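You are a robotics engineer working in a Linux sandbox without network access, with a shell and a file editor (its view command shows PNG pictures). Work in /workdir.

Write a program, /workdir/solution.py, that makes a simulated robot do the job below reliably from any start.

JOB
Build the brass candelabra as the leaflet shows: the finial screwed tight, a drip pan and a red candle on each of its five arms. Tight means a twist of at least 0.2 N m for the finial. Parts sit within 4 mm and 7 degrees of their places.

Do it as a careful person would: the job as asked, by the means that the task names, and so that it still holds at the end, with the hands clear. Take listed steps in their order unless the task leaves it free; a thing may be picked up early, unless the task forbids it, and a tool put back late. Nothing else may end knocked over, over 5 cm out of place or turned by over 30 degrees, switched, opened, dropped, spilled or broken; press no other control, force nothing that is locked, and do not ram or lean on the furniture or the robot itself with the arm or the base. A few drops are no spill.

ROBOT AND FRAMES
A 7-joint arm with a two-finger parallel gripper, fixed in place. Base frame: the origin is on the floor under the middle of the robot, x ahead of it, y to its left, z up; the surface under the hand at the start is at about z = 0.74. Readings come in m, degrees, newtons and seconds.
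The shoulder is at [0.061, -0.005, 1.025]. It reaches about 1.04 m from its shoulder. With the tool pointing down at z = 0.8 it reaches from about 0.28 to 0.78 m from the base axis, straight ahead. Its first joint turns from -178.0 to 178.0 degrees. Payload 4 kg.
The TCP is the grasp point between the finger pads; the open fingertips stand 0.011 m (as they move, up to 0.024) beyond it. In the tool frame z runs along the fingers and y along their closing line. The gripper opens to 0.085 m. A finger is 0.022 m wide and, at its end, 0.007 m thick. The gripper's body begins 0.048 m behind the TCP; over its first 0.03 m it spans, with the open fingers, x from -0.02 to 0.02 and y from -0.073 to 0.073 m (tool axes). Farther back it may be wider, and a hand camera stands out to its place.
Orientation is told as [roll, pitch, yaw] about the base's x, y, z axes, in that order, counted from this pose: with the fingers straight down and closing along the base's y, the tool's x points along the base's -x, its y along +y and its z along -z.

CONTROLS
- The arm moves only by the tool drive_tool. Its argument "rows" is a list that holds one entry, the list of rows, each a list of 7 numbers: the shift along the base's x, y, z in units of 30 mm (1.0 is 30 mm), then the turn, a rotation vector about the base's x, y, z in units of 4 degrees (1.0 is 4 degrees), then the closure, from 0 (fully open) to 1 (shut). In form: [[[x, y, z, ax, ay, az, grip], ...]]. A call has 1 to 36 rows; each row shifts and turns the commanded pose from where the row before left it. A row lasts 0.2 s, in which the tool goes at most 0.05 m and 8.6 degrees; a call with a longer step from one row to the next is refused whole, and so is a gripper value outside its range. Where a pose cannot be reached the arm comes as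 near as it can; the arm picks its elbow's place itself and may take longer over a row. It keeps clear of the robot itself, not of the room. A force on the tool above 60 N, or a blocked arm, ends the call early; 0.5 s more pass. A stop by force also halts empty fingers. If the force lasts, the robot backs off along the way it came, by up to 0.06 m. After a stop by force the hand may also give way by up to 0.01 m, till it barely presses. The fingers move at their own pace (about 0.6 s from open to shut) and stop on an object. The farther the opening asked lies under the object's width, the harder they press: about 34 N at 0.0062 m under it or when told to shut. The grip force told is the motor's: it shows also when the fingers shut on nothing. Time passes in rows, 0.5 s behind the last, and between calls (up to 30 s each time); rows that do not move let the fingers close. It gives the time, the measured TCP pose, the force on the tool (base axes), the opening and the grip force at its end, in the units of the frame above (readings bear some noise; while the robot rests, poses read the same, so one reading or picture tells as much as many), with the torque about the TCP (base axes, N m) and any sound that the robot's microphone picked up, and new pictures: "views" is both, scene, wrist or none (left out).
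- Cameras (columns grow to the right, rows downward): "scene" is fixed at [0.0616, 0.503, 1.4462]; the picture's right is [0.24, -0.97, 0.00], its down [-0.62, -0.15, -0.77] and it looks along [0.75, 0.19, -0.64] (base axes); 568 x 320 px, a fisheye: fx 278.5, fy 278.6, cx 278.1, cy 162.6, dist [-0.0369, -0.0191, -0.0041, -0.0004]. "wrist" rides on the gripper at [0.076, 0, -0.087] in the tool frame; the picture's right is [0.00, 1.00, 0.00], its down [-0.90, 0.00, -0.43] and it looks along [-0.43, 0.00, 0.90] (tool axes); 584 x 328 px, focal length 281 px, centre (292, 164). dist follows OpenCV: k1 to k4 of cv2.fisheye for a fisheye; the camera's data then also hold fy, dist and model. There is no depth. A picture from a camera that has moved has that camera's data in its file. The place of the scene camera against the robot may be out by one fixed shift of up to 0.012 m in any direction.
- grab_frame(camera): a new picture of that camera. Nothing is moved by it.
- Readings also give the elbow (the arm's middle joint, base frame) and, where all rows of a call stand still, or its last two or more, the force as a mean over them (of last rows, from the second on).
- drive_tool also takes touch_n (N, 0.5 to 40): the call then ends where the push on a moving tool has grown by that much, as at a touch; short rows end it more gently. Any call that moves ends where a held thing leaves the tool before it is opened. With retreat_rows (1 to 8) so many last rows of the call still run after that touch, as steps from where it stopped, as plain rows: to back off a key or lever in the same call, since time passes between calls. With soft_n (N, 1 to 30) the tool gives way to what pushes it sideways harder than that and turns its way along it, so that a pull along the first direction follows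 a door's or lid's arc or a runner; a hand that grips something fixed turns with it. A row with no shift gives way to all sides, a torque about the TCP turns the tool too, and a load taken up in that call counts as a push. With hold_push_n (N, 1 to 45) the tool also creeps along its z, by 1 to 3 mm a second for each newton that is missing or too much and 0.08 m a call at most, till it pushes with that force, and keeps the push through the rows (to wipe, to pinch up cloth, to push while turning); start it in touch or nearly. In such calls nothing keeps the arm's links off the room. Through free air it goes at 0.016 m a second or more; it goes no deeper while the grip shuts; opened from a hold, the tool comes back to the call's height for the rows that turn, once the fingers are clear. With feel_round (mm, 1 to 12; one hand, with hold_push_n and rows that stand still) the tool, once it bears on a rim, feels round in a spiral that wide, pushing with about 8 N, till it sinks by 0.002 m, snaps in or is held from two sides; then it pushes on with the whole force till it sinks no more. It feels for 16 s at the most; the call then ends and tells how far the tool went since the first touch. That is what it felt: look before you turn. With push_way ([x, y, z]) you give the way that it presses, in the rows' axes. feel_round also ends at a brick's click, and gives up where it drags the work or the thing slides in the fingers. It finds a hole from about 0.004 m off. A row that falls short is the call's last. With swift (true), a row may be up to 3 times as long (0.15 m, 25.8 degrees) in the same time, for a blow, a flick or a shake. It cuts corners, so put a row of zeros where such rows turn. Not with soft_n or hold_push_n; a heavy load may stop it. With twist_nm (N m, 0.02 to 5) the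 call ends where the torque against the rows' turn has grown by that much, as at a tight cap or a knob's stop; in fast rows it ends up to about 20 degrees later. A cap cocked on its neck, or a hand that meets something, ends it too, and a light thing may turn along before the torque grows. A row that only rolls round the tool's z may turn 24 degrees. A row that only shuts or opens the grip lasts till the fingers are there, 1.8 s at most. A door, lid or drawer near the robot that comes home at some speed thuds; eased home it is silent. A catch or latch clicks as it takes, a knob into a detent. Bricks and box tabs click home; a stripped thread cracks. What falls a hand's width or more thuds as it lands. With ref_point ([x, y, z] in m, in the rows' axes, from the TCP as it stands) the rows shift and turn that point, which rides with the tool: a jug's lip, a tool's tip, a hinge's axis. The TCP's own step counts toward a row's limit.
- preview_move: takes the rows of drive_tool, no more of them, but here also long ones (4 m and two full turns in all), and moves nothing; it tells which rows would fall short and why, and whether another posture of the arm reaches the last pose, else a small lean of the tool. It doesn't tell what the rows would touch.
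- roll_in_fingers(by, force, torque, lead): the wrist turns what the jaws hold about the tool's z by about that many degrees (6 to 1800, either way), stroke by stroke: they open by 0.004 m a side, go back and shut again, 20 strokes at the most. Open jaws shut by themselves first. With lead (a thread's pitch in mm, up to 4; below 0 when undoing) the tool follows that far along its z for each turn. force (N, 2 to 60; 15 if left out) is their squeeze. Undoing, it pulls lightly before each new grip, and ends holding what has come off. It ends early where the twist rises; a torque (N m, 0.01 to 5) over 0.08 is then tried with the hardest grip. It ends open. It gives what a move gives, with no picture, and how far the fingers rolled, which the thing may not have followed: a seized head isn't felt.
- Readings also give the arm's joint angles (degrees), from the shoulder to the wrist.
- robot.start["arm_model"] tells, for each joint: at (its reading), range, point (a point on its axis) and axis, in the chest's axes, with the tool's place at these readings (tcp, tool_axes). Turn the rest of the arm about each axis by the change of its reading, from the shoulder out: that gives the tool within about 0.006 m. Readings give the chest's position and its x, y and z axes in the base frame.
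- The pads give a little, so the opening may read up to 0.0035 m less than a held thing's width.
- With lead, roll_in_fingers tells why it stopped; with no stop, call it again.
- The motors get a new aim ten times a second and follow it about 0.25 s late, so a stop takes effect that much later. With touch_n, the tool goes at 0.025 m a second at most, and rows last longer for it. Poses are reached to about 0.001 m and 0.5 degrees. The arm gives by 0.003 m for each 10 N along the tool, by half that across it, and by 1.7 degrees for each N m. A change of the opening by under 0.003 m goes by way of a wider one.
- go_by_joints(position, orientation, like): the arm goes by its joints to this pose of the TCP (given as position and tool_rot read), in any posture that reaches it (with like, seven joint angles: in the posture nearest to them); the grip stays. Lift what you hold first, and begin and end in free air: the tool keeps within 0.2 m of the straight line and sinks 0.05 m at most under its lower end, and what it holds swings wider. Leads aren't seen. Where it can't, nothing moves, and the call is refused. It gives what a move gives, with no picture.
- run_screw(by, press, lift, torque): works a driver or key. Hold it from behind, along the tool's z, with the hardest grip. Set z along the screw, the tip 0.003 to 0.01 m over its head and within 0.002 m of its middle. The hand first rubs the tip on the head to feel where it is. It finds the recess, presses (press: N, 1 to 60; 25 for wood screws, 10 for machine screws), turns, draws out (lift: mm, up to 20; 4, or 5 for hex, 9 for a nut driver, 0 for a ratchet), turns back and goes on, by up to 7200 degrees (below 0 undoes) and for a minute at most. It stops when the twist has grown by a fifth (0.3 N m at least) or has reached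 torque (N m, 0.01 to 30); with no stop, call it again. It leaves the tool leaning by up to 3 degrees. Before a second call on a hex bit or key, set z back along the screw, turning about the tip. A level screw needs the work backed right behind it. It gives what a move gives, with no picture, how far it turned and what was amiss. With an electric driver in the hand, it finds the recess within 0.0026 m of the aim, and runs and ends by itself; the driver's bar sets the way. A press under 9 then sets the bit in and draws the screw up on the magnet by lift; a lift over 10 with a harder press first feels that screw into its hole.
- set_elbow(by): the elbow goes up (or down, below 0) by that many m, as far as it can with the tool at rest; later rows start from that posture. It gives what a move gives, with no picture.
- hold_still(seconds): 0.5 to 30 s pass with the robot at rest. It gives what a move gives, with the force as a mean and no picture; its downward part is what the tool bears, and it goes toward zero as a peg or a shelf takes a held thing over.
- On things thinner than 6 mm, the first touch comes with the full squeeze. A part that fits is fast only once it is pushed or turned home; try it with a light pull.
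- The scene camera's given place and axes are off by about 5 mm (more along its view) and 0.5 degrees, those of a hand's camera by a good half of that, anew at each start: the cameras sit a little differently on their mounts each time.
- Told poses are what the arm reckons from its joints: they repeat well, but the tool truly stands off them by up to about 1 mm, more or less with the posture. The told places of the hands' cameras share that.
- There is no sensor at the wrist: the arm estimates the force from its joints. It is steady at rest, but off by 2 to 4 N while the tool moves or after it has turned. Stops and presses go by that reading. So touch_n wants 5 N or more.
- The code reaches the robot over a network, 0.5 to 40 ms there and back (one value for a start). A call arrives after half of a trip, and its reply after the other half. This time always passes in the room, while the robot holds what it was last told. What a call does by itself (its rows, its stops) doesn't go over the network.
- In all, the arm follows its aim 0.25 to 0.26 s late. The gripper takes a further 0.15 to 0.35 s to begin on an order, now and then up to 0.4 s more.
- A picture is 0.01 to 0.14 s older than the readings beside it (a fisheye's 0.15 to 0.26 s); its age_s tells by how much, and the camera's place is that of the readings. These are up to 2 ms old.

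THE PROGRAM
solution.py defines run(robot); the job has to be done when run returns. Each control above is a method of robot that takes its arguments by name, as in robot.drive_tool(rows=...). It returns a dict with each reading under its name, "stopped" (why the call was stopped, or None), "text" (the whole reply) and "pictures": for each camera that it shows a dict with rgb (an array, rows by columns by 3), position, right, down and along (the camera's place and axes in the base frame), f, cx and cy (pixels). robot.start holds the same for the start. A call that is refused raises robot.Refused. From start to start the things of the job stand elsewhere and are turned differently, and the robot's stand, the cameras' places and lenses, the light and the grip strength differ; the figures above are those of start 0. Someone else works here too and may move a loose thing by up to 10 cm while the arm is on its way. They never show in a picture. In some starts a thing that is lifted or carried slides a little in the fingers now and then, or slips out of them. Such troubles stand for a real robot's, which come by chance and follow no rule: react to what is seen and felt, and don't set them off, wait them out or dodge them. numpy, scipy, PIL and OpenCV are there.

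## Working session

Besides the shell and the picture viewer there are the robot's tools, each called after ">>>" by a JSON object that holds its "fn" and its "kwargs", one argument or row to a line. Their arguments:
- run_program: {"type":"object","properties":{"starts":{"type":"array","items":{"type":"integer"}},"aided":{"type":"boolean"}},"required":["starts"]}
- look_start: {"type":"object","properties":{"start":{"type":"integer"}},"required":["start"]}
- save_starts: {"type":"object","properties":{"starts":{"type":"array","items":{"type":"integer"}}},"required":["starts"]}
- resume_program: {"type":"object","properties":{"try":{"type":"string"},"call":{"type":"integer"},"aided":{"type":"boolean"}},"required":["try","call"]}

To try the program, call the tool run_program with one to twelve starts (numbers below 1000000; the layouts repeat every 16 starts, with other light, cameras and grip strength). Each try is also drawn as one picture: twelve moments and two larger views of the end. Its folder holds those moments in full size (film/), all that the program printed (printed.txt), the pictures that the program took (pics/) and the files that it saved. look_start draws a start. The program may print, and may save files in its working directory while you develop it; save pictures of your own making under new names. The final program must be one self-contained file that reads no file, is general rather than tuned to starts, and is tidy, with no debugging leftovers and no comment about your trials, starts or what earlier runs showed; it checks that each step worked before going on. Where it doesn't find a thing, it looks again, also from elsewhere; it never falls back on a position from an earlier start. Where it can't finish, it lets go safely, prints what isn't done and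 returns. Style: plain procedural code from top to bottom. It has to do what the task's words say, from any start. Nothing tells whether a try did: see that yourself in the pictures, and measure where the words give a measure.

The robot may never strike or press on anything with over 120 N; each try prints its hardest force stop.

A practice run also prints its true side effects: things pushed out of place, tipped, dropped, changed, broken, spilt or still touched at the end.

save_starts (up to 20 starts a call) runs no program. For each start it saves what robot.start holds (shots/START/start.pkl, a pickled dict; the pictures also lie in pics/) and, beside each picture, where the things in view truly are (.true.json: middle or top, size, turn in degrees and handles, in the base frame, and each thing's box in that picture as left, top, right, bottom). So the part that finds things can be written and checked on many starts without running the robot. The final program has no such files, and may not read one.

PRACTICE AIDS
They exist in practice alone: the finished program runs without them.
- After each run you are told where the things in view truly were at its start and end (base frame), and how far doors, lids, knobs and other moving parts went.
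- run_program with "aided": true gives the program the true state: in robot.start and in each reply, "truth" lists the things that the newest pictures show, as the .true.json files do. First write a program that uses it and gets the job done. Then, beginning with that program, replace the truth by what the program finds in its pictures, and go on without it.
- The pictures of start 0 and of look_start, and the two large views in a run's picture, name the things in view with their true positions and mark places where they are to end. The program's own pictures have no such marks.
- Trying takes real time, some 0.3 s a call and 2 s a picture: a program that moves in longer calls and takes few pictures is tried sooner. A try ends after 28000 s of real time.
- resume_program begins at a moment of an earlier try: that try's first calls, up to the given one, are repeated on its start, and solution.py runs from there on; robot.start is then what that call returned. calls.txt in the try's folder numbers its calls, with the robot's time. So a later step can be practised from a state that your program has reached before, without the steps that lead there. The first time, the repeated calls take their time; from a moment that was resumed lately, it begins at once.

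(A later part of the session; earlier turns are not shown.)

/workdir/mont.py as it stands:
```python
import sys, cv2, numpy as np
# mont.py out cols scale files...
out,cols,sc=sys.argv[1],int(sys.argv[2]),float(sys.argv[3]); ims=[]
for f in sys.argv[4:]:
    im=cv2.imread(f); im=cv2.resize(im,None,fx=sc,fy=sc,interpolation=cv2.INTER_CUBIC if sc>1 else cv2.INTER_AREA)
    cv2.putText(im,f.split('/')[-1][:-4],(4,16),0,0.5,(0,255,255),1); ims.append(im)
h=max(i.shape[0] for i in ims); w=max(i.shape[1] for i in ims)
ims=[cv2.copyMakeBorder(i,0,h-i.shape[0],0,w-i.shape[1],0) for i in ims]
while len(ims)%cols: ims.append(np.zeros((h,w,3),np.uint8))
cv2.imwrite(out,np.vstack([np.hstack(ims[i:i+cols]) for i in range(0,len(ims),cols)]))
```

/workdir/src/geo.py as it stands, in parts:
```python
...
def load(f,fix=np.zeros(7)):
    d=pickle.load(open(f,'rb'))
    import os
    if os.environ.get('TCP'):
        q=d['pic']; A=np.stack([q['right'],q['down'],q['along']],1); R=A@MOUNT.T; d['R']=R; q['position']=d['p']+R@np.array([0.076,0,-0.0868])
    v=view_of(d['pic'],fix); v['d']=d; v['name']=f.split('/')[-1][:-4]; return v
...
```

>>> {"fn": "run_program", "kwargs": {
  "starts": [8,9,10,11,12,13,14,15],
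  "aided": true
}}

```text
start 8: the program ran to its end; ended at 31 s after 22 calls; force stops 0; side effects: none; picture: runs/011_start8/film.png
truly, at the start (base frame, m): candelabra foot middle [0.326, 0.534, 0.837], turned -43.0 degrees; thick baluster middle [0.116, 0.539, 0.767], turned -63.0 degrees; five socket hub middle [0.207, 0.48, 0.751], turned -45.0 degrees; hub cover middle [0.154, 0.405, 0.745], turned -25.0 degrees; slim baluster middle [0.23, 0.377, 0.762], turned -37.0 degrees; candelabra arm middle [0.105, 0.798, 0.791], turned 43.0 degrees; drip pan middle [0.366, 0.374, 0.745], turned -53.0 degrees; dinner candle middle [0.534, 0.463, 0.803], turned -51.0 degrees; candelabra arm middle [0.137, 0.764, 0.791], turned 43.0 degrees; drip pan middle [0.472, 0.333, 0.745], turned -53.0 degrees; dinner candle middle [0.564, 0.426, 0.803], turned -51.0 degrees; candelabra arm middle [0.169, 0.729, 0.791], turned 43.0 degrees; drip pan middle [0.601, 0.247, 0.745], turned -69.0 degrees; dinner candle middle [0.593, 0.39, 0.803], turned -51.0 degrees; candelabra arm middle [0.201, 0.695, 0.791], turned 43.0 degrees; drip pan middle [0.333, 0.266, 0.745], turned -47.0 degrees
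truly, at the end (base frame, m): candelabra foot middle [0.326, 0.534, 0.837], turned -43.0 degrees; thick baluster middle [0.116, 0.539, 0.767], turned -63.0 degrees; five socket hub middle [0.207, 0.48, 0.751], turned -45.0 degrees; hub cover middle [0.154, 0.405, 0.745], turned -25.0 degrees; slim baluster middle [0.23, 0.377, 0.762], turned -37.0 degrees; candelabra arm middle [0.105, 0.798, 0.791], turned 43.0 degrees; drip pan middle [0.366, 0.374, 0.745], turned -53.0 degrees; dinner candle middle [0.534, 0.463, 0.803], turned -51.0 degrees; candelabra arm middle [0.137, 0.764, 0.791], turned 43.0 degrees; drip pan middle [0.472, 0.333, 0.745], turned -53.0 degrees; dinner candle middle [0.564, 0.426, 0.803], turned -51.0 degrees; candelabra arm middle [0.169, 0.729, 0.791], turned 43.0 degrees; drip pan middle [0.601, 0.247, 0.745], turned -69.0 degrees; dinner candle middle [0.593, 0.39, 0.803], turned -51.0 degrees; candelabra arm middle [0.201, 0.695, 0.791], turned 43.0 degrees; drip pan middle [0.333, 0.266, 0.745], turned -47.0 degrees

start 9: the program ran to its end; ended at 28 s after 22 calls; force stops 0; side effects: none; picture: runs/011_start9/film.png
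truly, at the start (base frame, m): candelabra foot middle [0.286, 0.506, 0.837], turned -45.0 degrees; thick baluster middle [0.115, 0.521, 0.767], turned -18.0 degrees; five socket hub middle [0.155, 0.429, 0.751], turned -36.0 degrees; hub cover middle [0.218, 0.38, 0.745], turned -51.0 degrees; slim baluster middle [0.293, 0.345, 0.762], turned -62.0 degrees; candelabra arm middle [0.109, 0.791, 0.791], turned 43.0 degrees; drip pan middle [0.39, 0.414, 0.745], turned -46.0 degrees; dinner candle middle [0.462, 0.512, 0.803], turned -41.0 degrees; candelabra arm middle [0.141, 0.757, 0.791], turned 43.0 degrees; drip pan middle [0.492, 0.32, 0.745], turned -31.0 degrees; dinner candle middle [0.498, 0.481, 0.803], turned -41.0 degrees; candelabra arm middle [0.173, 0.722, 0.791], turned 43.0 degrees; drip pan middle [0.591, 0.251, 0.745], turned -50.0 degrees; dinner candle middle [0.533, 0.45, 0.803], turned -41.0 degrees; candelabra arm middle [0.205, 0.688, 0.791], turned 43.0 degrees; drip pan middle [0.358, 0.266, 0.745], turned -34.0 degrees
truly, at the end (base frame, m): candelabra foot middle [0.286, 0.506, 0.837], turned -45.0 degrees; thick baluster middle [0.115, 0.521, 0.767], turned -18.0 degrees; five socket hub middle [0.155, 0.429, 0.751], turned -36.0 degrees; hub cover middle [0.218, 0.38, 0.745], turned -51.0 degrees; slim baluster middle [0.293, 0.345, 0.762], turned -62.0 degrees; candelabra arm middle [0.109, 0.791, 0.791], turned 43.0 degrees; drip pan middle [0.39, 0.414, 0.745], turned -46.0 degrees; dinner candle middle [0.462, 0.512, 0.803], turned -41.0 degrees; candelabra arm middle [0.141, 0.757, 0.791], turned 43.0 degrees; drip pan middle [0.492, 0.32, 0.745], turned -31.0 degrees; dinner candle middle [0.498, 0.481, 0.803], turned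 -41.0 degrees; candelabra arm middle [0.173, 0.722, 0.791], turned 43.0 degrees; drip pan middle [0.591, 0.251, 0.745], turned -50.0 degrees; dinner candle middle [0.533, 0.45, 0.803], turned -41.0 degrees; candelabra arm middle [0.205, 0.688, 0.791], turned 43.0 degrees; drip pan middle [0.358, 0.266, 0.745], turned -34.0 degrees

start 10: the program ran to its end; ended at 25 s after 22 calls; force stops 0; side effects: none; picture: runs/011_start10/film.png
truly, at the start (base frame, m): candelabra foot middle [0.337, 0.564, 0.837], turned -41.0 degrees; thick baluster middle [0.239, 0.482, 0.767], turned -16.0 degrees; five socket hub middle [0.163, 0.444, 0.751], turned -49.0 degrees; hub cover middle [0.245, 0.335, 0.745], turned -62.0 degrees; slim baluster middle [0.286, 0.425, 0.762], turned -39.0 degrees; candelabra arm middle [0.056, 0.804, 0.791], turned 41.0 degrees; drip pan middle [0.386, 0.426, 0.745], turned -26.0 degrees; dinner candle middle [0.513, 0.427, 0.803], turned -50.0 degrees; candelabra arm middle [0.086, 0.768, 0.791], turned 41.0 degrees; drip pan middle [0.453, 0.358, 0.745], turned -43.0 degrees; dinner candle middle [0.543, 0.391, 0.803], turned -50.0 degrees; candelabra arm middle [0.117, 0.732, 0.791], turned 41.0 degrees; drip pan middle [0.566, 0.238, 0.745], turned -43.0 degrees; dinner candle middle [0.574, 0.355, 0.803], turned -50.0 degrees; candelabra arm middle [0.147, 0.696, 0.791], turned 41.0 degrees; drip pan middle [0.353, 0.3, 0.745], turned -16.0 degrees
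truly, at the end (base frame, m): candelabra foot middle [0.337, 0.564, 0.837], turned -41.0 degrees; thick baluster middle [0.239, 0.482, 0.767], turned -16.0 degrees; five socket hub middle [0.163, 0.444, 0.751], turned -49.0 degrees; hub cover middle [0.245, 0.335, 0.745], turned -62.0 degrees; slim baluster middle [0.286, 0.425, 0.762], turned -39.0 degrees; candelabra arm middle [0.056, 0.804, 0.791], turned 41.0 degrees; drip pan middle [0.386, 0.426, 0.745], turned -26.0 degrees; dinner candle middle [0.513, 0.427, 0.803], turned -50.0 degrees; candelabra arm middle [0.086, 0.768, 0.791], turned 41.0 degrees; drip pan middle [0.453, 0.358, 0.745], turned -43.0 degrees; dinner candle middle [0.543, 0.391, 0.803], turned -50.0 degrees; candelabra arm middle [0.117, 0.732, 0.791], turned 41.0 degrees; drip pan middle [0.566, 0.238, 0.745], turned -43.0 degrees; dinner candle middle [0.574, 0.355, 0.803], turned -50.0 degrees; candelabra arm middle [0.147, 0.696, 0.791], turned 41.0 degrees; drip pan middle [0.353, 0.3, 0.745], turned -16.0 degrees

start 11: the program ran to its end; ended at 29 s after 22 calls; force stops 0; side effects: none; picture: runs/011_start11/film.png
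truly, at the start (base frame, m): candelabra foot middle [0.342, 0.562, 0.837], turned -46.0 degrees; thick baluster middle [0.212, 0.594, 0.767], turned -56.0 degrees; five socket hub middle [0.187, 0.469, 0.751], turned -51.0 degrees; hub cover middle [0.244, 0.371, 0.745], turned -33.0 degrees; slim baluster middle [0.259, 0.447, 0.762], turned -35.0 degrees; candelabra arm middle [-0.001, 0.746, 0.791], turned 48.0 degrees; drip pan middle [0.366, 0.378, 0.745], turned -36.0 degrees; dinner candle middle [0.455, 0.504, 0.803], turned -39.0 degrees; candelabra arm middle [0.034, 0.714, 0.791], turned 48.0 degrees; drip pan middle [0.482, 0.327, 0.745], turned -55.0 degrees; dinner candle middle [0.491, 0.474, 0.803], turned -39.0 degrees; candelabra arm middle [0.068, 0.682, 0.791], turned 48.0 degrees; drip pan middle [0.636, 0.309, 0.745], turned -45.0 degrees; dinner candle middle [0.528, 0.445, 0.803], turned -39.0 degrees; candelabra arm middle [0.103, 0.651, 0.791], turned 48.0 degrees; drip pan middle [0.296, 0.304, 0.745], turned -48.0 degrees
truly, at the end (base frame, m): candelabra foot middle [0.342, 0.562, 0.837], turned -46.0 degrees; thick baluster middle [0.212, 0.594, 0.767], turned -56.0 degrees; five socket hub middle [0.187, 0.469, 0.751], turned -51.0 degrees; hub cover middle [0.244, 0.371, 0.745], turned -33.0 degrees; slim baluster middle [0.259, 0.447, 0.762], turned -35.0 degrees; candelabra arm middle [-0.001, 0.746, 0.791], turned 48.0 degrees; drip pan middle [0.366, 0.378, 0.745], turned -36.0 degrees; dinner candle middle [0.455, 0.504, 0.803], turned -39.0 degrees; candelabra arm middle [0.034, 0.714, 0.791], turned 48.0 degrees; drip pan middle [0.482, 0.327, 0.745], turned -55.0 degrees; dinner candle middle [0.491, 0.474, 0.803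], turned -39.0 degrees; candelabra arm middle [0.068, 0.682, 0.791], turned 48.0 degrees; drip pan middle [0.636, 0.309, 0.745], turned -45.0 degrees; dinner candle middle [0.528, 0.445, 0.803], turned -39.0 degrees; candelabra arm middle [0.103, 0.651, 0.791], turned 48.0 degrees; drip pan middle [0.296, 0.304, 0.745], turned -48.0 degrees

start 12: the program ran to its end; ended at 27 s after 22 calls; force stops 0; side effects: none; picture: runs/011_start12/film.png
truly, at the start (base frame, m): candelabra foot middle [0.33, 0.555, 0.837], turned -37.0 degrees; thick baluster middle [0.139, 0.552, 0.767], turned -60.0 degrees; five socket hub middle [0.165, 0.435, 0.751], turned -15.0 degrees; hub cover middle [0.275, 0.333, 0.745], turned -60.0 degrees; slim baluster middle [0.346, 0.369, 0.762], turned -17.0 degrees; drip pan middle [0.45, 0.395, 0.745], turned -35.0 degrees; dinner candle middle [0.533, 0.463, 0.803], turned -48.0 degrees; drip pan middle [0.494, 0.323, 0.745], turned -51.0 degrees; dinner candle middle [0.565, 0.428, 0.803], turned -48.0 degrees; candelabra arm middle [0.134, 0.749, 0.791], turned 47.0 degrees; drip pan middle [0.595, 0.265, 0.745], turned -42.0 degrees; dinner candle middle [0.597, 0.394, 0.803], turned -48.0 degrees; candelabra arm middle [0.168, 0.717, 0.791], turned 47.0 degrees; drip pan middle [0.386, 0.302, 0.745], turned -24.0 degrees; dinner candle middle [0.628, 0.359, 0.803], turned -48.0 degrees; candelabra arm middle [0.203, 0.685, 0.791], turned 47.0 degrees
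truly, at the end (base frame, m): candelabra foot middle [0.275, 0.569, 0.837], turned -35.0 degrees; thick baluster middle [0.139, 0.552, 0.767], turned -60.0 degrees; five socket hub middle [0.165, 0.435, 0.751], turned -15.0 degrees; hub cover middle [0.275, 0.333, 0.745], turned -60.0 degrees; slim baluster middle [0.346, 0.369, 0.762], turned -17.0 degrees; candelabra arm middle [0.065, 0.814, 0.791], turned 47.0 degrees; drip pan middle [0.45, 0.395, 0.745], turned -35.0 degrees; dinner candle middle [0.533, 0.463, 0.803], turned -48.0 degrees; candelabra arm middle [0.1, 0.782, 0.791], turned 47.0 degrees; drip pan middle [0.494, 0.323, 0.745], turned -51.0 degrees; dinner candle middle [0.565, 0.428, 0.803], turned -48.0 degrees; candelabra arm middle [0.134, 0.749, 0.791], turned 47.0 degrees; drip pan middle [0.595, 0.265, 0.745], turned -42.0 degrees; dinner candle middle [0.597, 0.394, 0.803], turned -48.0 degrees; candelabra arm middle [0.168, 0.717, 0.791], turned 47.0 degrees; drip pan middle [0.386, 0.302, 0.745], turned -24.0 degrees

start 13: the program ran to its end; ended at 27 s after 22 calls; force stops 0; side effects: none; picture: runs/011_start13/film.png
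truly, at the start (base frame, m): candelabra foot middle [0.331, 0.543, 0.837], turned -42.0 degrees; thick baluster middle [0.129, 0.521, 0.767], turned -37.0 degrees; five socket hub middle [0.168, 0.439, 0.751], turned -40.0 degrees; hub cover middle [0.249, 0.36, 0.745], turned -44.0 degrees; slim baluster middle [0.291, 0.403, 0.762], turned -20.0 degrees; drip pan middle [0.4, 0.407, 0.745], turned -31.0 degrees; dinner candle middle [0.524, 0.477, 0.803], turned -44.0 degrees; candelabra arm middle [0.087, 0.764, 0.791], turned 46.0 degrees; drip pan middle [0.503, 0.368, 0.745], turned -49.0 degrees; dinner candle middle [0.558, 0.444, 0.803], turned -44.0 degrees; candelabra arm middle [0.12, 0.731, 0.791], turned 46.0 degrees; drip pan middle [0.569, 0.251, 0.745], turned -20.0 degrees; dinner candle middle [0.591, 0.412, 0.803], turned -44.0 degrees; candelabra arm middle [0.154, 0.698, 0.791], turned 46.0 degrees; drip pan middle [0.391, 0.276, 0.745], turned -55.0 degrees; dinner candle middle [0.625, 0.379, 0.803], turned -44.0 degrees
truly, at the end (base frame, m): candelabra foot middle [0.331, 0.543, 0.837], turned -42.0 degrees; thick baluster middle [0.129, 0.521, 0.767], turned -37.0 degrees; five socket hub middle [0.168, 0.439, 0.751], turned -40.0 degrees; hub cover middle [0.249, 0.36, 0.745], turned -44.0 degrees; slim baluster middle [0.291, 0.403, 0.762], turned -20.0 degrees; candelabra arm middle [0.053, 0.796, 0.791], turned 46.0 degrees; drip pan middle [0.4, 0.407, 0.745], turned -31.0 degrees; dinner candle middle [0.524, 0.477, 0.803], turned -44.0 degrees; candelabra arm middle [0.087, 0.764, 0.791], turned 46.0 degrees; drip pan middle [0.503, 0.368, 0.745], turned -49.0 degrees; dinner candle middle [0.558, 0.444, 0.803], turned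 -44.0 degrees; candelabra arm middle [0.12, 0.731, 0.791], turned 46.0 degrees; drip pan middle [0.569, 0.251, 0.745], turned -20.0 degrees; dinner candle middle [0.591, 0.412, 0.803], turned -44.0 degrees; candelabra arm middle [0.154, 0.698, 0.791], turned 46.0 degrees; drip pan middle [0.391, 0.276, 0.745], turned -55.0 degrees

start 14: the program ran to its end; ended at 27 s after 22 calls; force stops 0; side effects: none; picture: runs/011_start14/film.png
truly, at the start (base frame, m): candelabra foot middle [0.297, 0.563, 0.837], turned -46.0 degrees; thick baluster middle [0.155, 0.545, 0.767], turned -44.0 degrees; five socket hub middle [0.148, 0.448, 0.751], turned -41.0 degrees; hub cover middle [0.211, 0.373, 0.745], turned -15.0 degrees; slim baluster middle [0.338, 0.454, 0.762], turned -21.0 degrees; candelabra arm middle [-0.018, 0.739, 0.791], turned 43.0 degrees; drip pan middle [0.373, 0.397, 0.745], turned -51.0 degrees; dinner candle middle [0.5, 0.416, 0.803], turned -37.0 degrees; candelabra arm middle [0.014, 0.705, 0.791], turned 43.0 degrees; drip pan middle [0.479, 0.329, 0.745], turned -47.0 degrees; dinner candle middle [0.538, 0.388, 0.803], turned -37.0 degrees; candelabra arm middle [0.046, 0.671, 0.791], turned 43.0 degrees; drip pan middle [0.533, 0.267, 0.745], turned -34.0 degrees; dinner candle middle [0.575, 0.36, 0.803], turned -37.0 degrees; candelabra arm middle [0.078, 0.637, 0.791], turned 43.0 degrees; drip pan middle [0.31, 0.328, 0.745], turned -46.0 degrees
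truly, at the end (base frame, m): candelabra foot middle [0.297, 0.563, 0.837], turned -46.0 degrees; thick baluster middle [0.155, 0.545, 0.767], turned -44.0 degrees; five socket hub middle [0.148, 0.448, 0.751], turned -41.0 degrees; hub cover middle [0.211, 0.373, 0.745], turned -15.0 degrees; slim baluster middle [0.338, 0.454, 0.762], turned -21.0 degrees; candelabra arm middle [-0.018, 0.739, 0.791], turned 43.0 degrees; drip pan middle [0.373, 0.397, 0.745], turned -51.0 degrees; dinner candle middle [0.5, 0.416, 0.803], turned -37.0 degrees; candelabra arm middle [0.014, 0.705, 0.791], turned 43.0 degrees; drip pan middle [0.479, 0.329, 0.745], turned -47.0 degrees; dinner candle middle [0.538, 0.388, 0.803], turned -37.0 degrees; candelabra arm middle [0.046, 0.671, 0.791], turned 43.0 degrees; drip pan middle [0.533, 0.267, 0.745], turned -34.0 degrees; dinner candle middle [0.575, 0.36, 0.803], turned -37.0 degrees; candelabra arm middle [0.078, 0.637, 0.791], turned 43.0 degrees; drip pan middle [0.31, 0.328, 0.745], turned -46.0 degrees

start 15: the program ran to its end; ended at 25 s after 22 calls; force stops 0; side effects: none; picture: runs/011_start15/film.png
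truly, at the start (base frame, m): candelabra foot middle [0.32, 0.576, 0.837], turned -15.0 degrees; thick baluster middle [0.123, 0.522, 0.767], turned -47.0 degrees; five socket hub middle [0.201, 0.477, 0.751], turned -66.0 degrees; hub cover middle [0.277, 0.321, 0.745], turned -56.0 degrees; slim baluster middle [0.241, 0.406, 0.762], turned -23.0 degrees; candelabra arm middle [0.1, 0.828, 0.791], turned 42.0 degrees; drip pan middle [0.392, 0.406, 0.745], turned -48.0 degrees; dinner candle middle [0.502, 0.476, 0.803], turned -58.0 degrees; candelabra arm middle [0.132, 0.793, 0.791], turned 42.0 degrees; drip pan middle [0.461, 0.338, 0.745], turned -54.0 degrees; dinner candle middle [0.528, 0.437, 0.803], turned -58.0 degrees; candelabra arm middle [0.163, 0.758, 0.791], turned 42.0 degrees; drip pan middle [0.544, 0.202, 0.745], turned -37.0 degrees; dinner candle middle [0.553, 0.397, 0.803], turned -58.0 degrees; candelabra arm middle [0.194, 0.722, 0.791], turned 42.0 degrees; drip pan middle [0.374, 0.293, 0.745], turned -48.0 degrees
truly, at the end (base frame, m): candelabra foot middle [0.32, 0.576, 0.837], turned -15.0 degrees; thick baluster middle [0.123, 0.522, 0.767], turned -47.0 degrees; five socket hub middle [0.201, 0.477, 0.751], turned -66.0 degrees; hub cover middle [0.277, 0.321, 0.745], turned -56.0 degrees; slim baluster middle [0.241, 0.406, 0.762], turned -23.0 degrees; candelabra arm middle [0.1, 0.828, 0.791], turned 42.0 degrees; drip pan middle [0.392, 0.406, 0.745], turned -48.0 degrees; dinner candle middle [0.502, 0.476, 0.803], turned -58.0 degrees; candelabra arm middle [0.132, 0.793, 0.791], turned 42.0 degrees; drip pan middle [0.461, 0.338, 0.745], turned -54.0 degrees; dinner candle middle [0.528, 0.437, 0.803], turned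 -58.0 degrees; candelabra arm middle [0.163, 0.758, 0.791], turned 42.0 degrees; drip pan middle [0.544, 0.202, 0.745], turned -37.0 degrees; dinner candle middle [0.553, 0.397, 0.803], turned -58.0 degrees; candelabra arm middle [0.194, 0.722, 0.791], turned 42.0 degrees; drip pan middle [0.374, 0.293, 0.745], turned -48.0 degrees
```

```bash
cd /workdir && mkdir -p ds && for s in $(seq 0 15); do d=$(ls -d runs/01[01]_start$s); ln -sfn ../$d ds/$s; done; python mont.py v/t.png 3 1.0 ds/0/s{0..8}.png ds/{2,5,9,11,13,14}/s4.png
```

```text
(no output)
```

View /workdir/v/t.png

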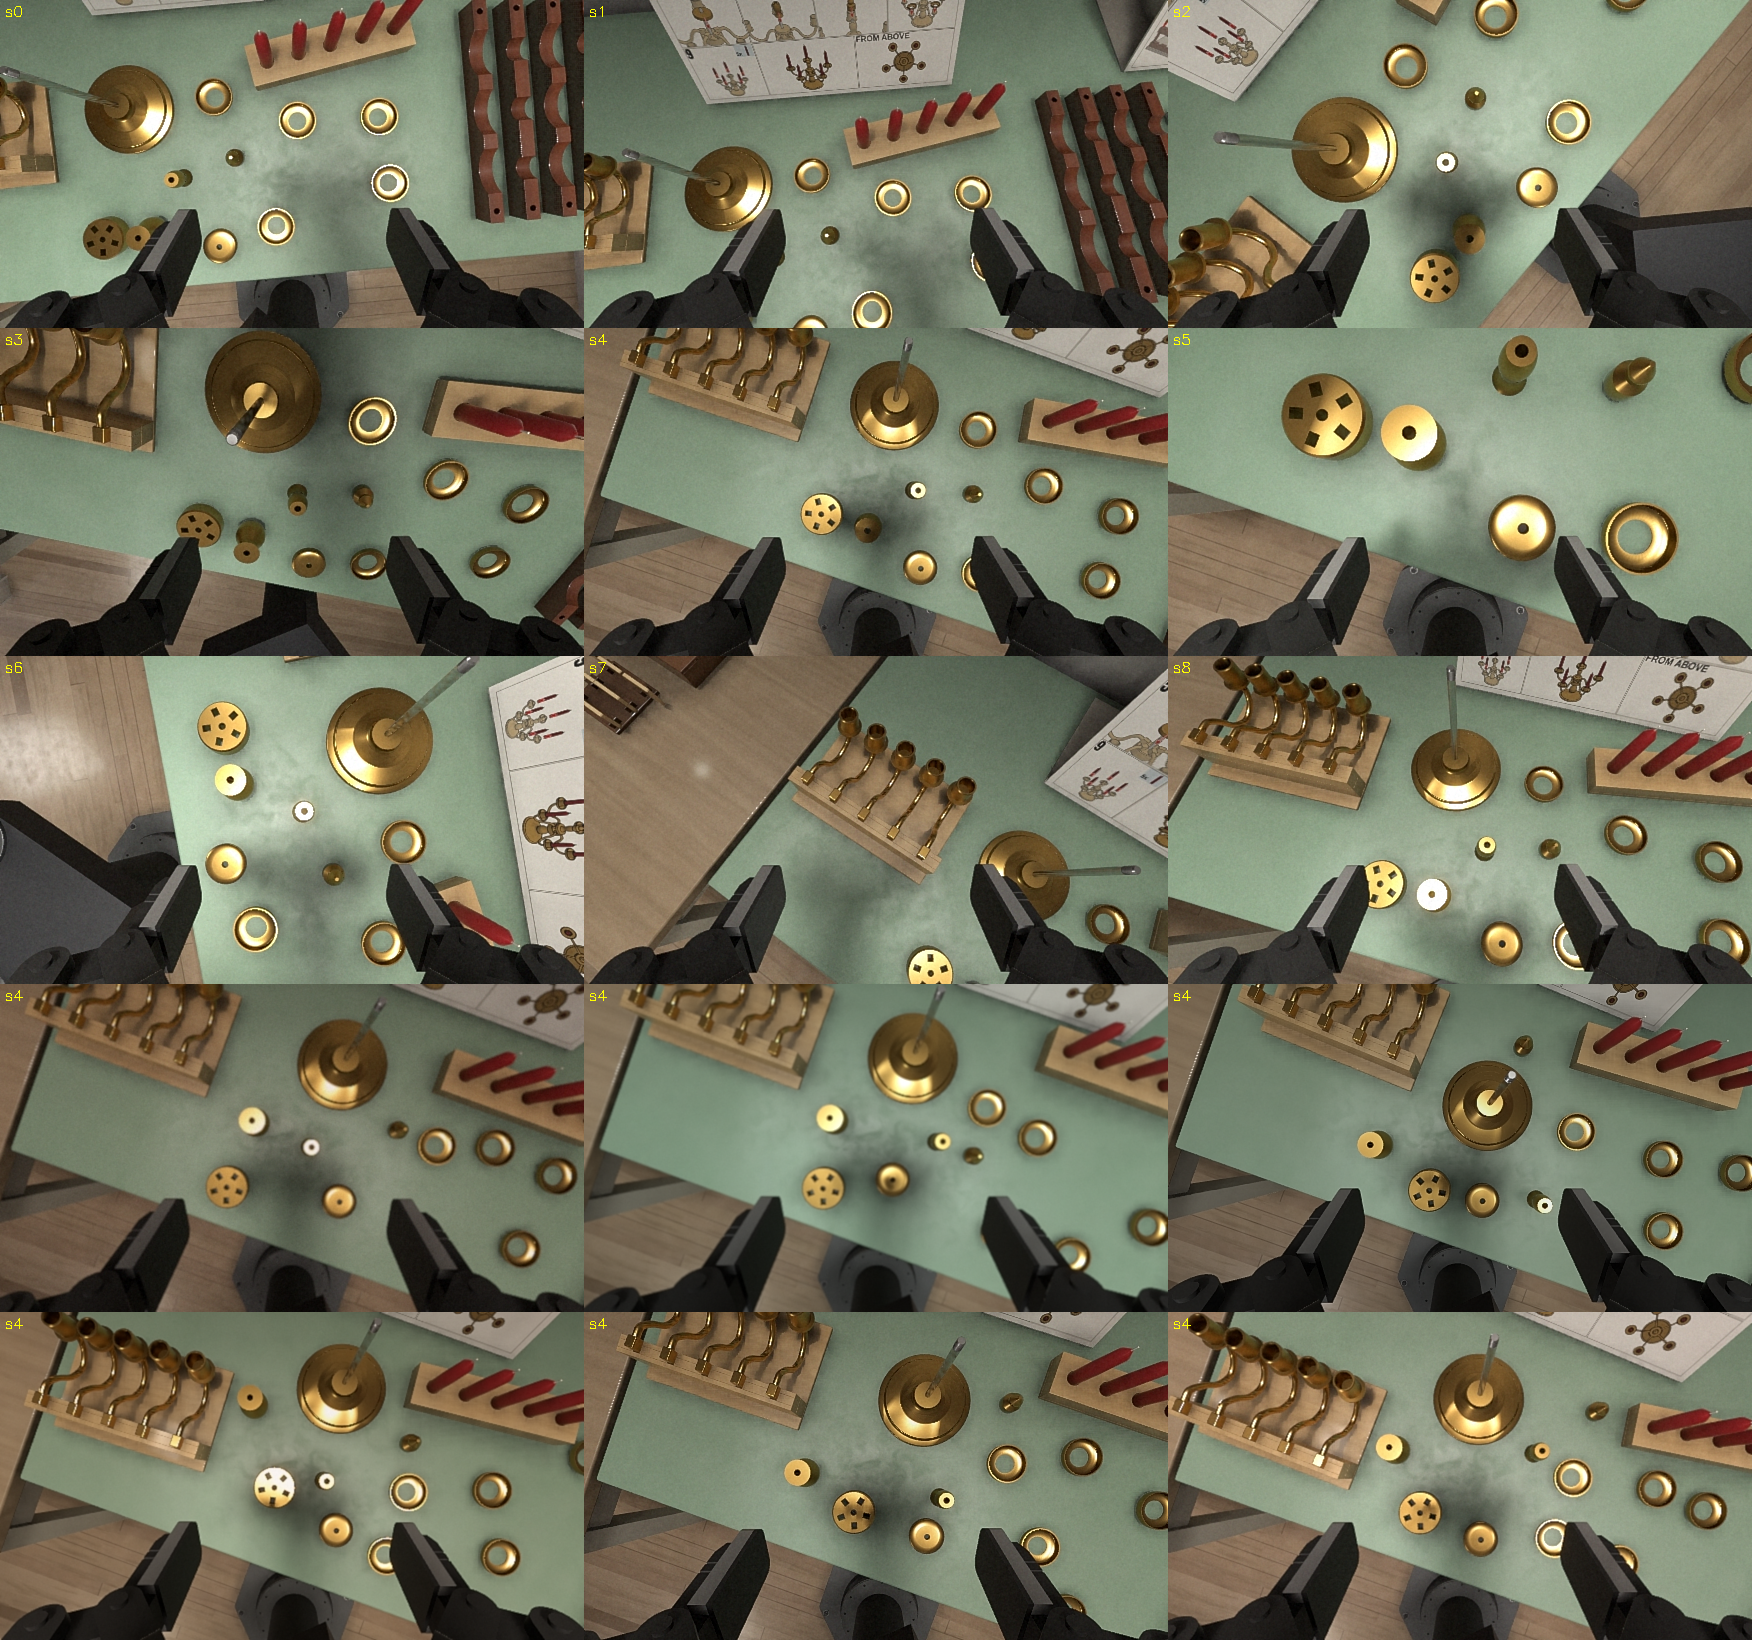

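```bash
cd /workdir && cat > chk3.py <<'EOF'
import pickle,numpy as np,cv2
np.set_printoptions(precision=2,suppress=True,linewidth=200)
for i in range(9):
    d=pickle.load(open(f'ds/12/s{i}.pkl','rb')); print(i,d['p'],[t['centre'] for t in d['truth'] if 'foot' in t['name']])
ims=[];H=[]
for s in range(16):
    hist=np.zeros((150,220)); 
    for i in (0,7,8):
        im=pickle.load(open(f'ds/{s}/s{i}.pkl','rb'))['pic']['rgb'].astype(np.float32)
        L=np.log(cv2.GaussianBlur(im,(0,0),0.7)+6); a=L[...,0]-L[...,1]; b=L[...,1]-L[...,2]
        if i==0: 
            m=(a<-0.05)&(b>0.03); t=np.median(a[m]),np.median(b[m]); print(s,np.array(t),np.median(im[m],0),im.max((0,1)))
        a=a-t[0]; b=b-t[1]
        hist+=np.histogram2d(b.ravel(),a.ravel(),bins=[150,220],range=[[-0.4,1.1],[-0.3,1.9]])[0]
    h=np.uint8(np.clip(np.log1p(hist)*40,0,255))[::-1]; h=cv2.cvtColor(cv2.resize(h,None,fx=1.6,fy=1.6),cv2.COLOR_GRAY2BGR)
    for x in (0,.5,1,1.5): cv2.line(h,(int((x+.3)*160),0),(int((x+.3)*160),240),(0,120,0))
    for y in (0,.5,1): cv2.line(h,(0,int((1.1-y)*160)),(400,int((1.1-y)*160)),(0,120,0))
    H.append(h)
cv2.imwrite('v/t.png',np.vstack([np.hstack(H[i:i+4]) for i in range(0,16,4)]))
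EOF
python chk3.py
```

```text
0 [0.38 0.31 1.06] [[0.33, 0.555, 0.837]]
1 [0.39 0.35 1.06] [[0.33, 0.555, 0.837]]
2 [0.24 0.43 0.99] [[0.33, 0.555, 0.837]]
3 [0.31 0.52 1.  ] [[0.275, 0.569, 0.837]]
4 [0.21 0.45 1.06] [[0.275, 0.569, 0.837]]
5 [0.19 0.35 0.85] [[0.275, 0.569, 0.837]]
6 [0.29 0.41 0.99] [[0.275, 0.569, 0.837]]
7 [0.08 0.6  1.05] [[0.275, 0.569, 0.837]]
8 [0.21 0.4  1.01] [[0.275, 0.569, 0.837]]
0 [-0.11  0.16] [135. 152. 128.] [255. 255. 255.]
1 [-0.11  0.18] [109. 123. 101.] [255. 243. 236.]
2 [-0.08  0.19] [113. 123. 101.] [255. 251. 248.]
3 [-0.13  0.17] [102. 116.  97.] [234. 233. 228.]
4 [-0.12  0.18] [129. 145. 120.] [255. 255. 255.]
5 [-0.14  0.15] [118. 138. 117.] [255. 255. 255.]
6 [-0.08  0.19] [121. 133. 109.] [255. 255. 253.]
7 [-0.09  0.17] [135. 150. 124.] [255. 255. 255.]
8 [-0.17  0.13] [127. 153. 133.] [255. 255. 255.]
9 [-0.13  0.15] [111. 127. 108.] [255. 246. 238.]
10 [-0.08  0.17] [115. 126. 105.] [255. 255. 250.]
11 [-0.08  0.19] [130. 141. 115.] [255. 255. 255.]
12 [-0.1   0.16] [115. 128. 108.] [255. 250. 250.]
13 [-0.1   0.17] [134. 149. 124.] [255. 255. 255.]
14 [-0.08  0.16] [143. 156. 132.] [255. 255. 255.]
15 [-0.1   0.18] [121. 135. 111.] [255. 255. 255.]
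```

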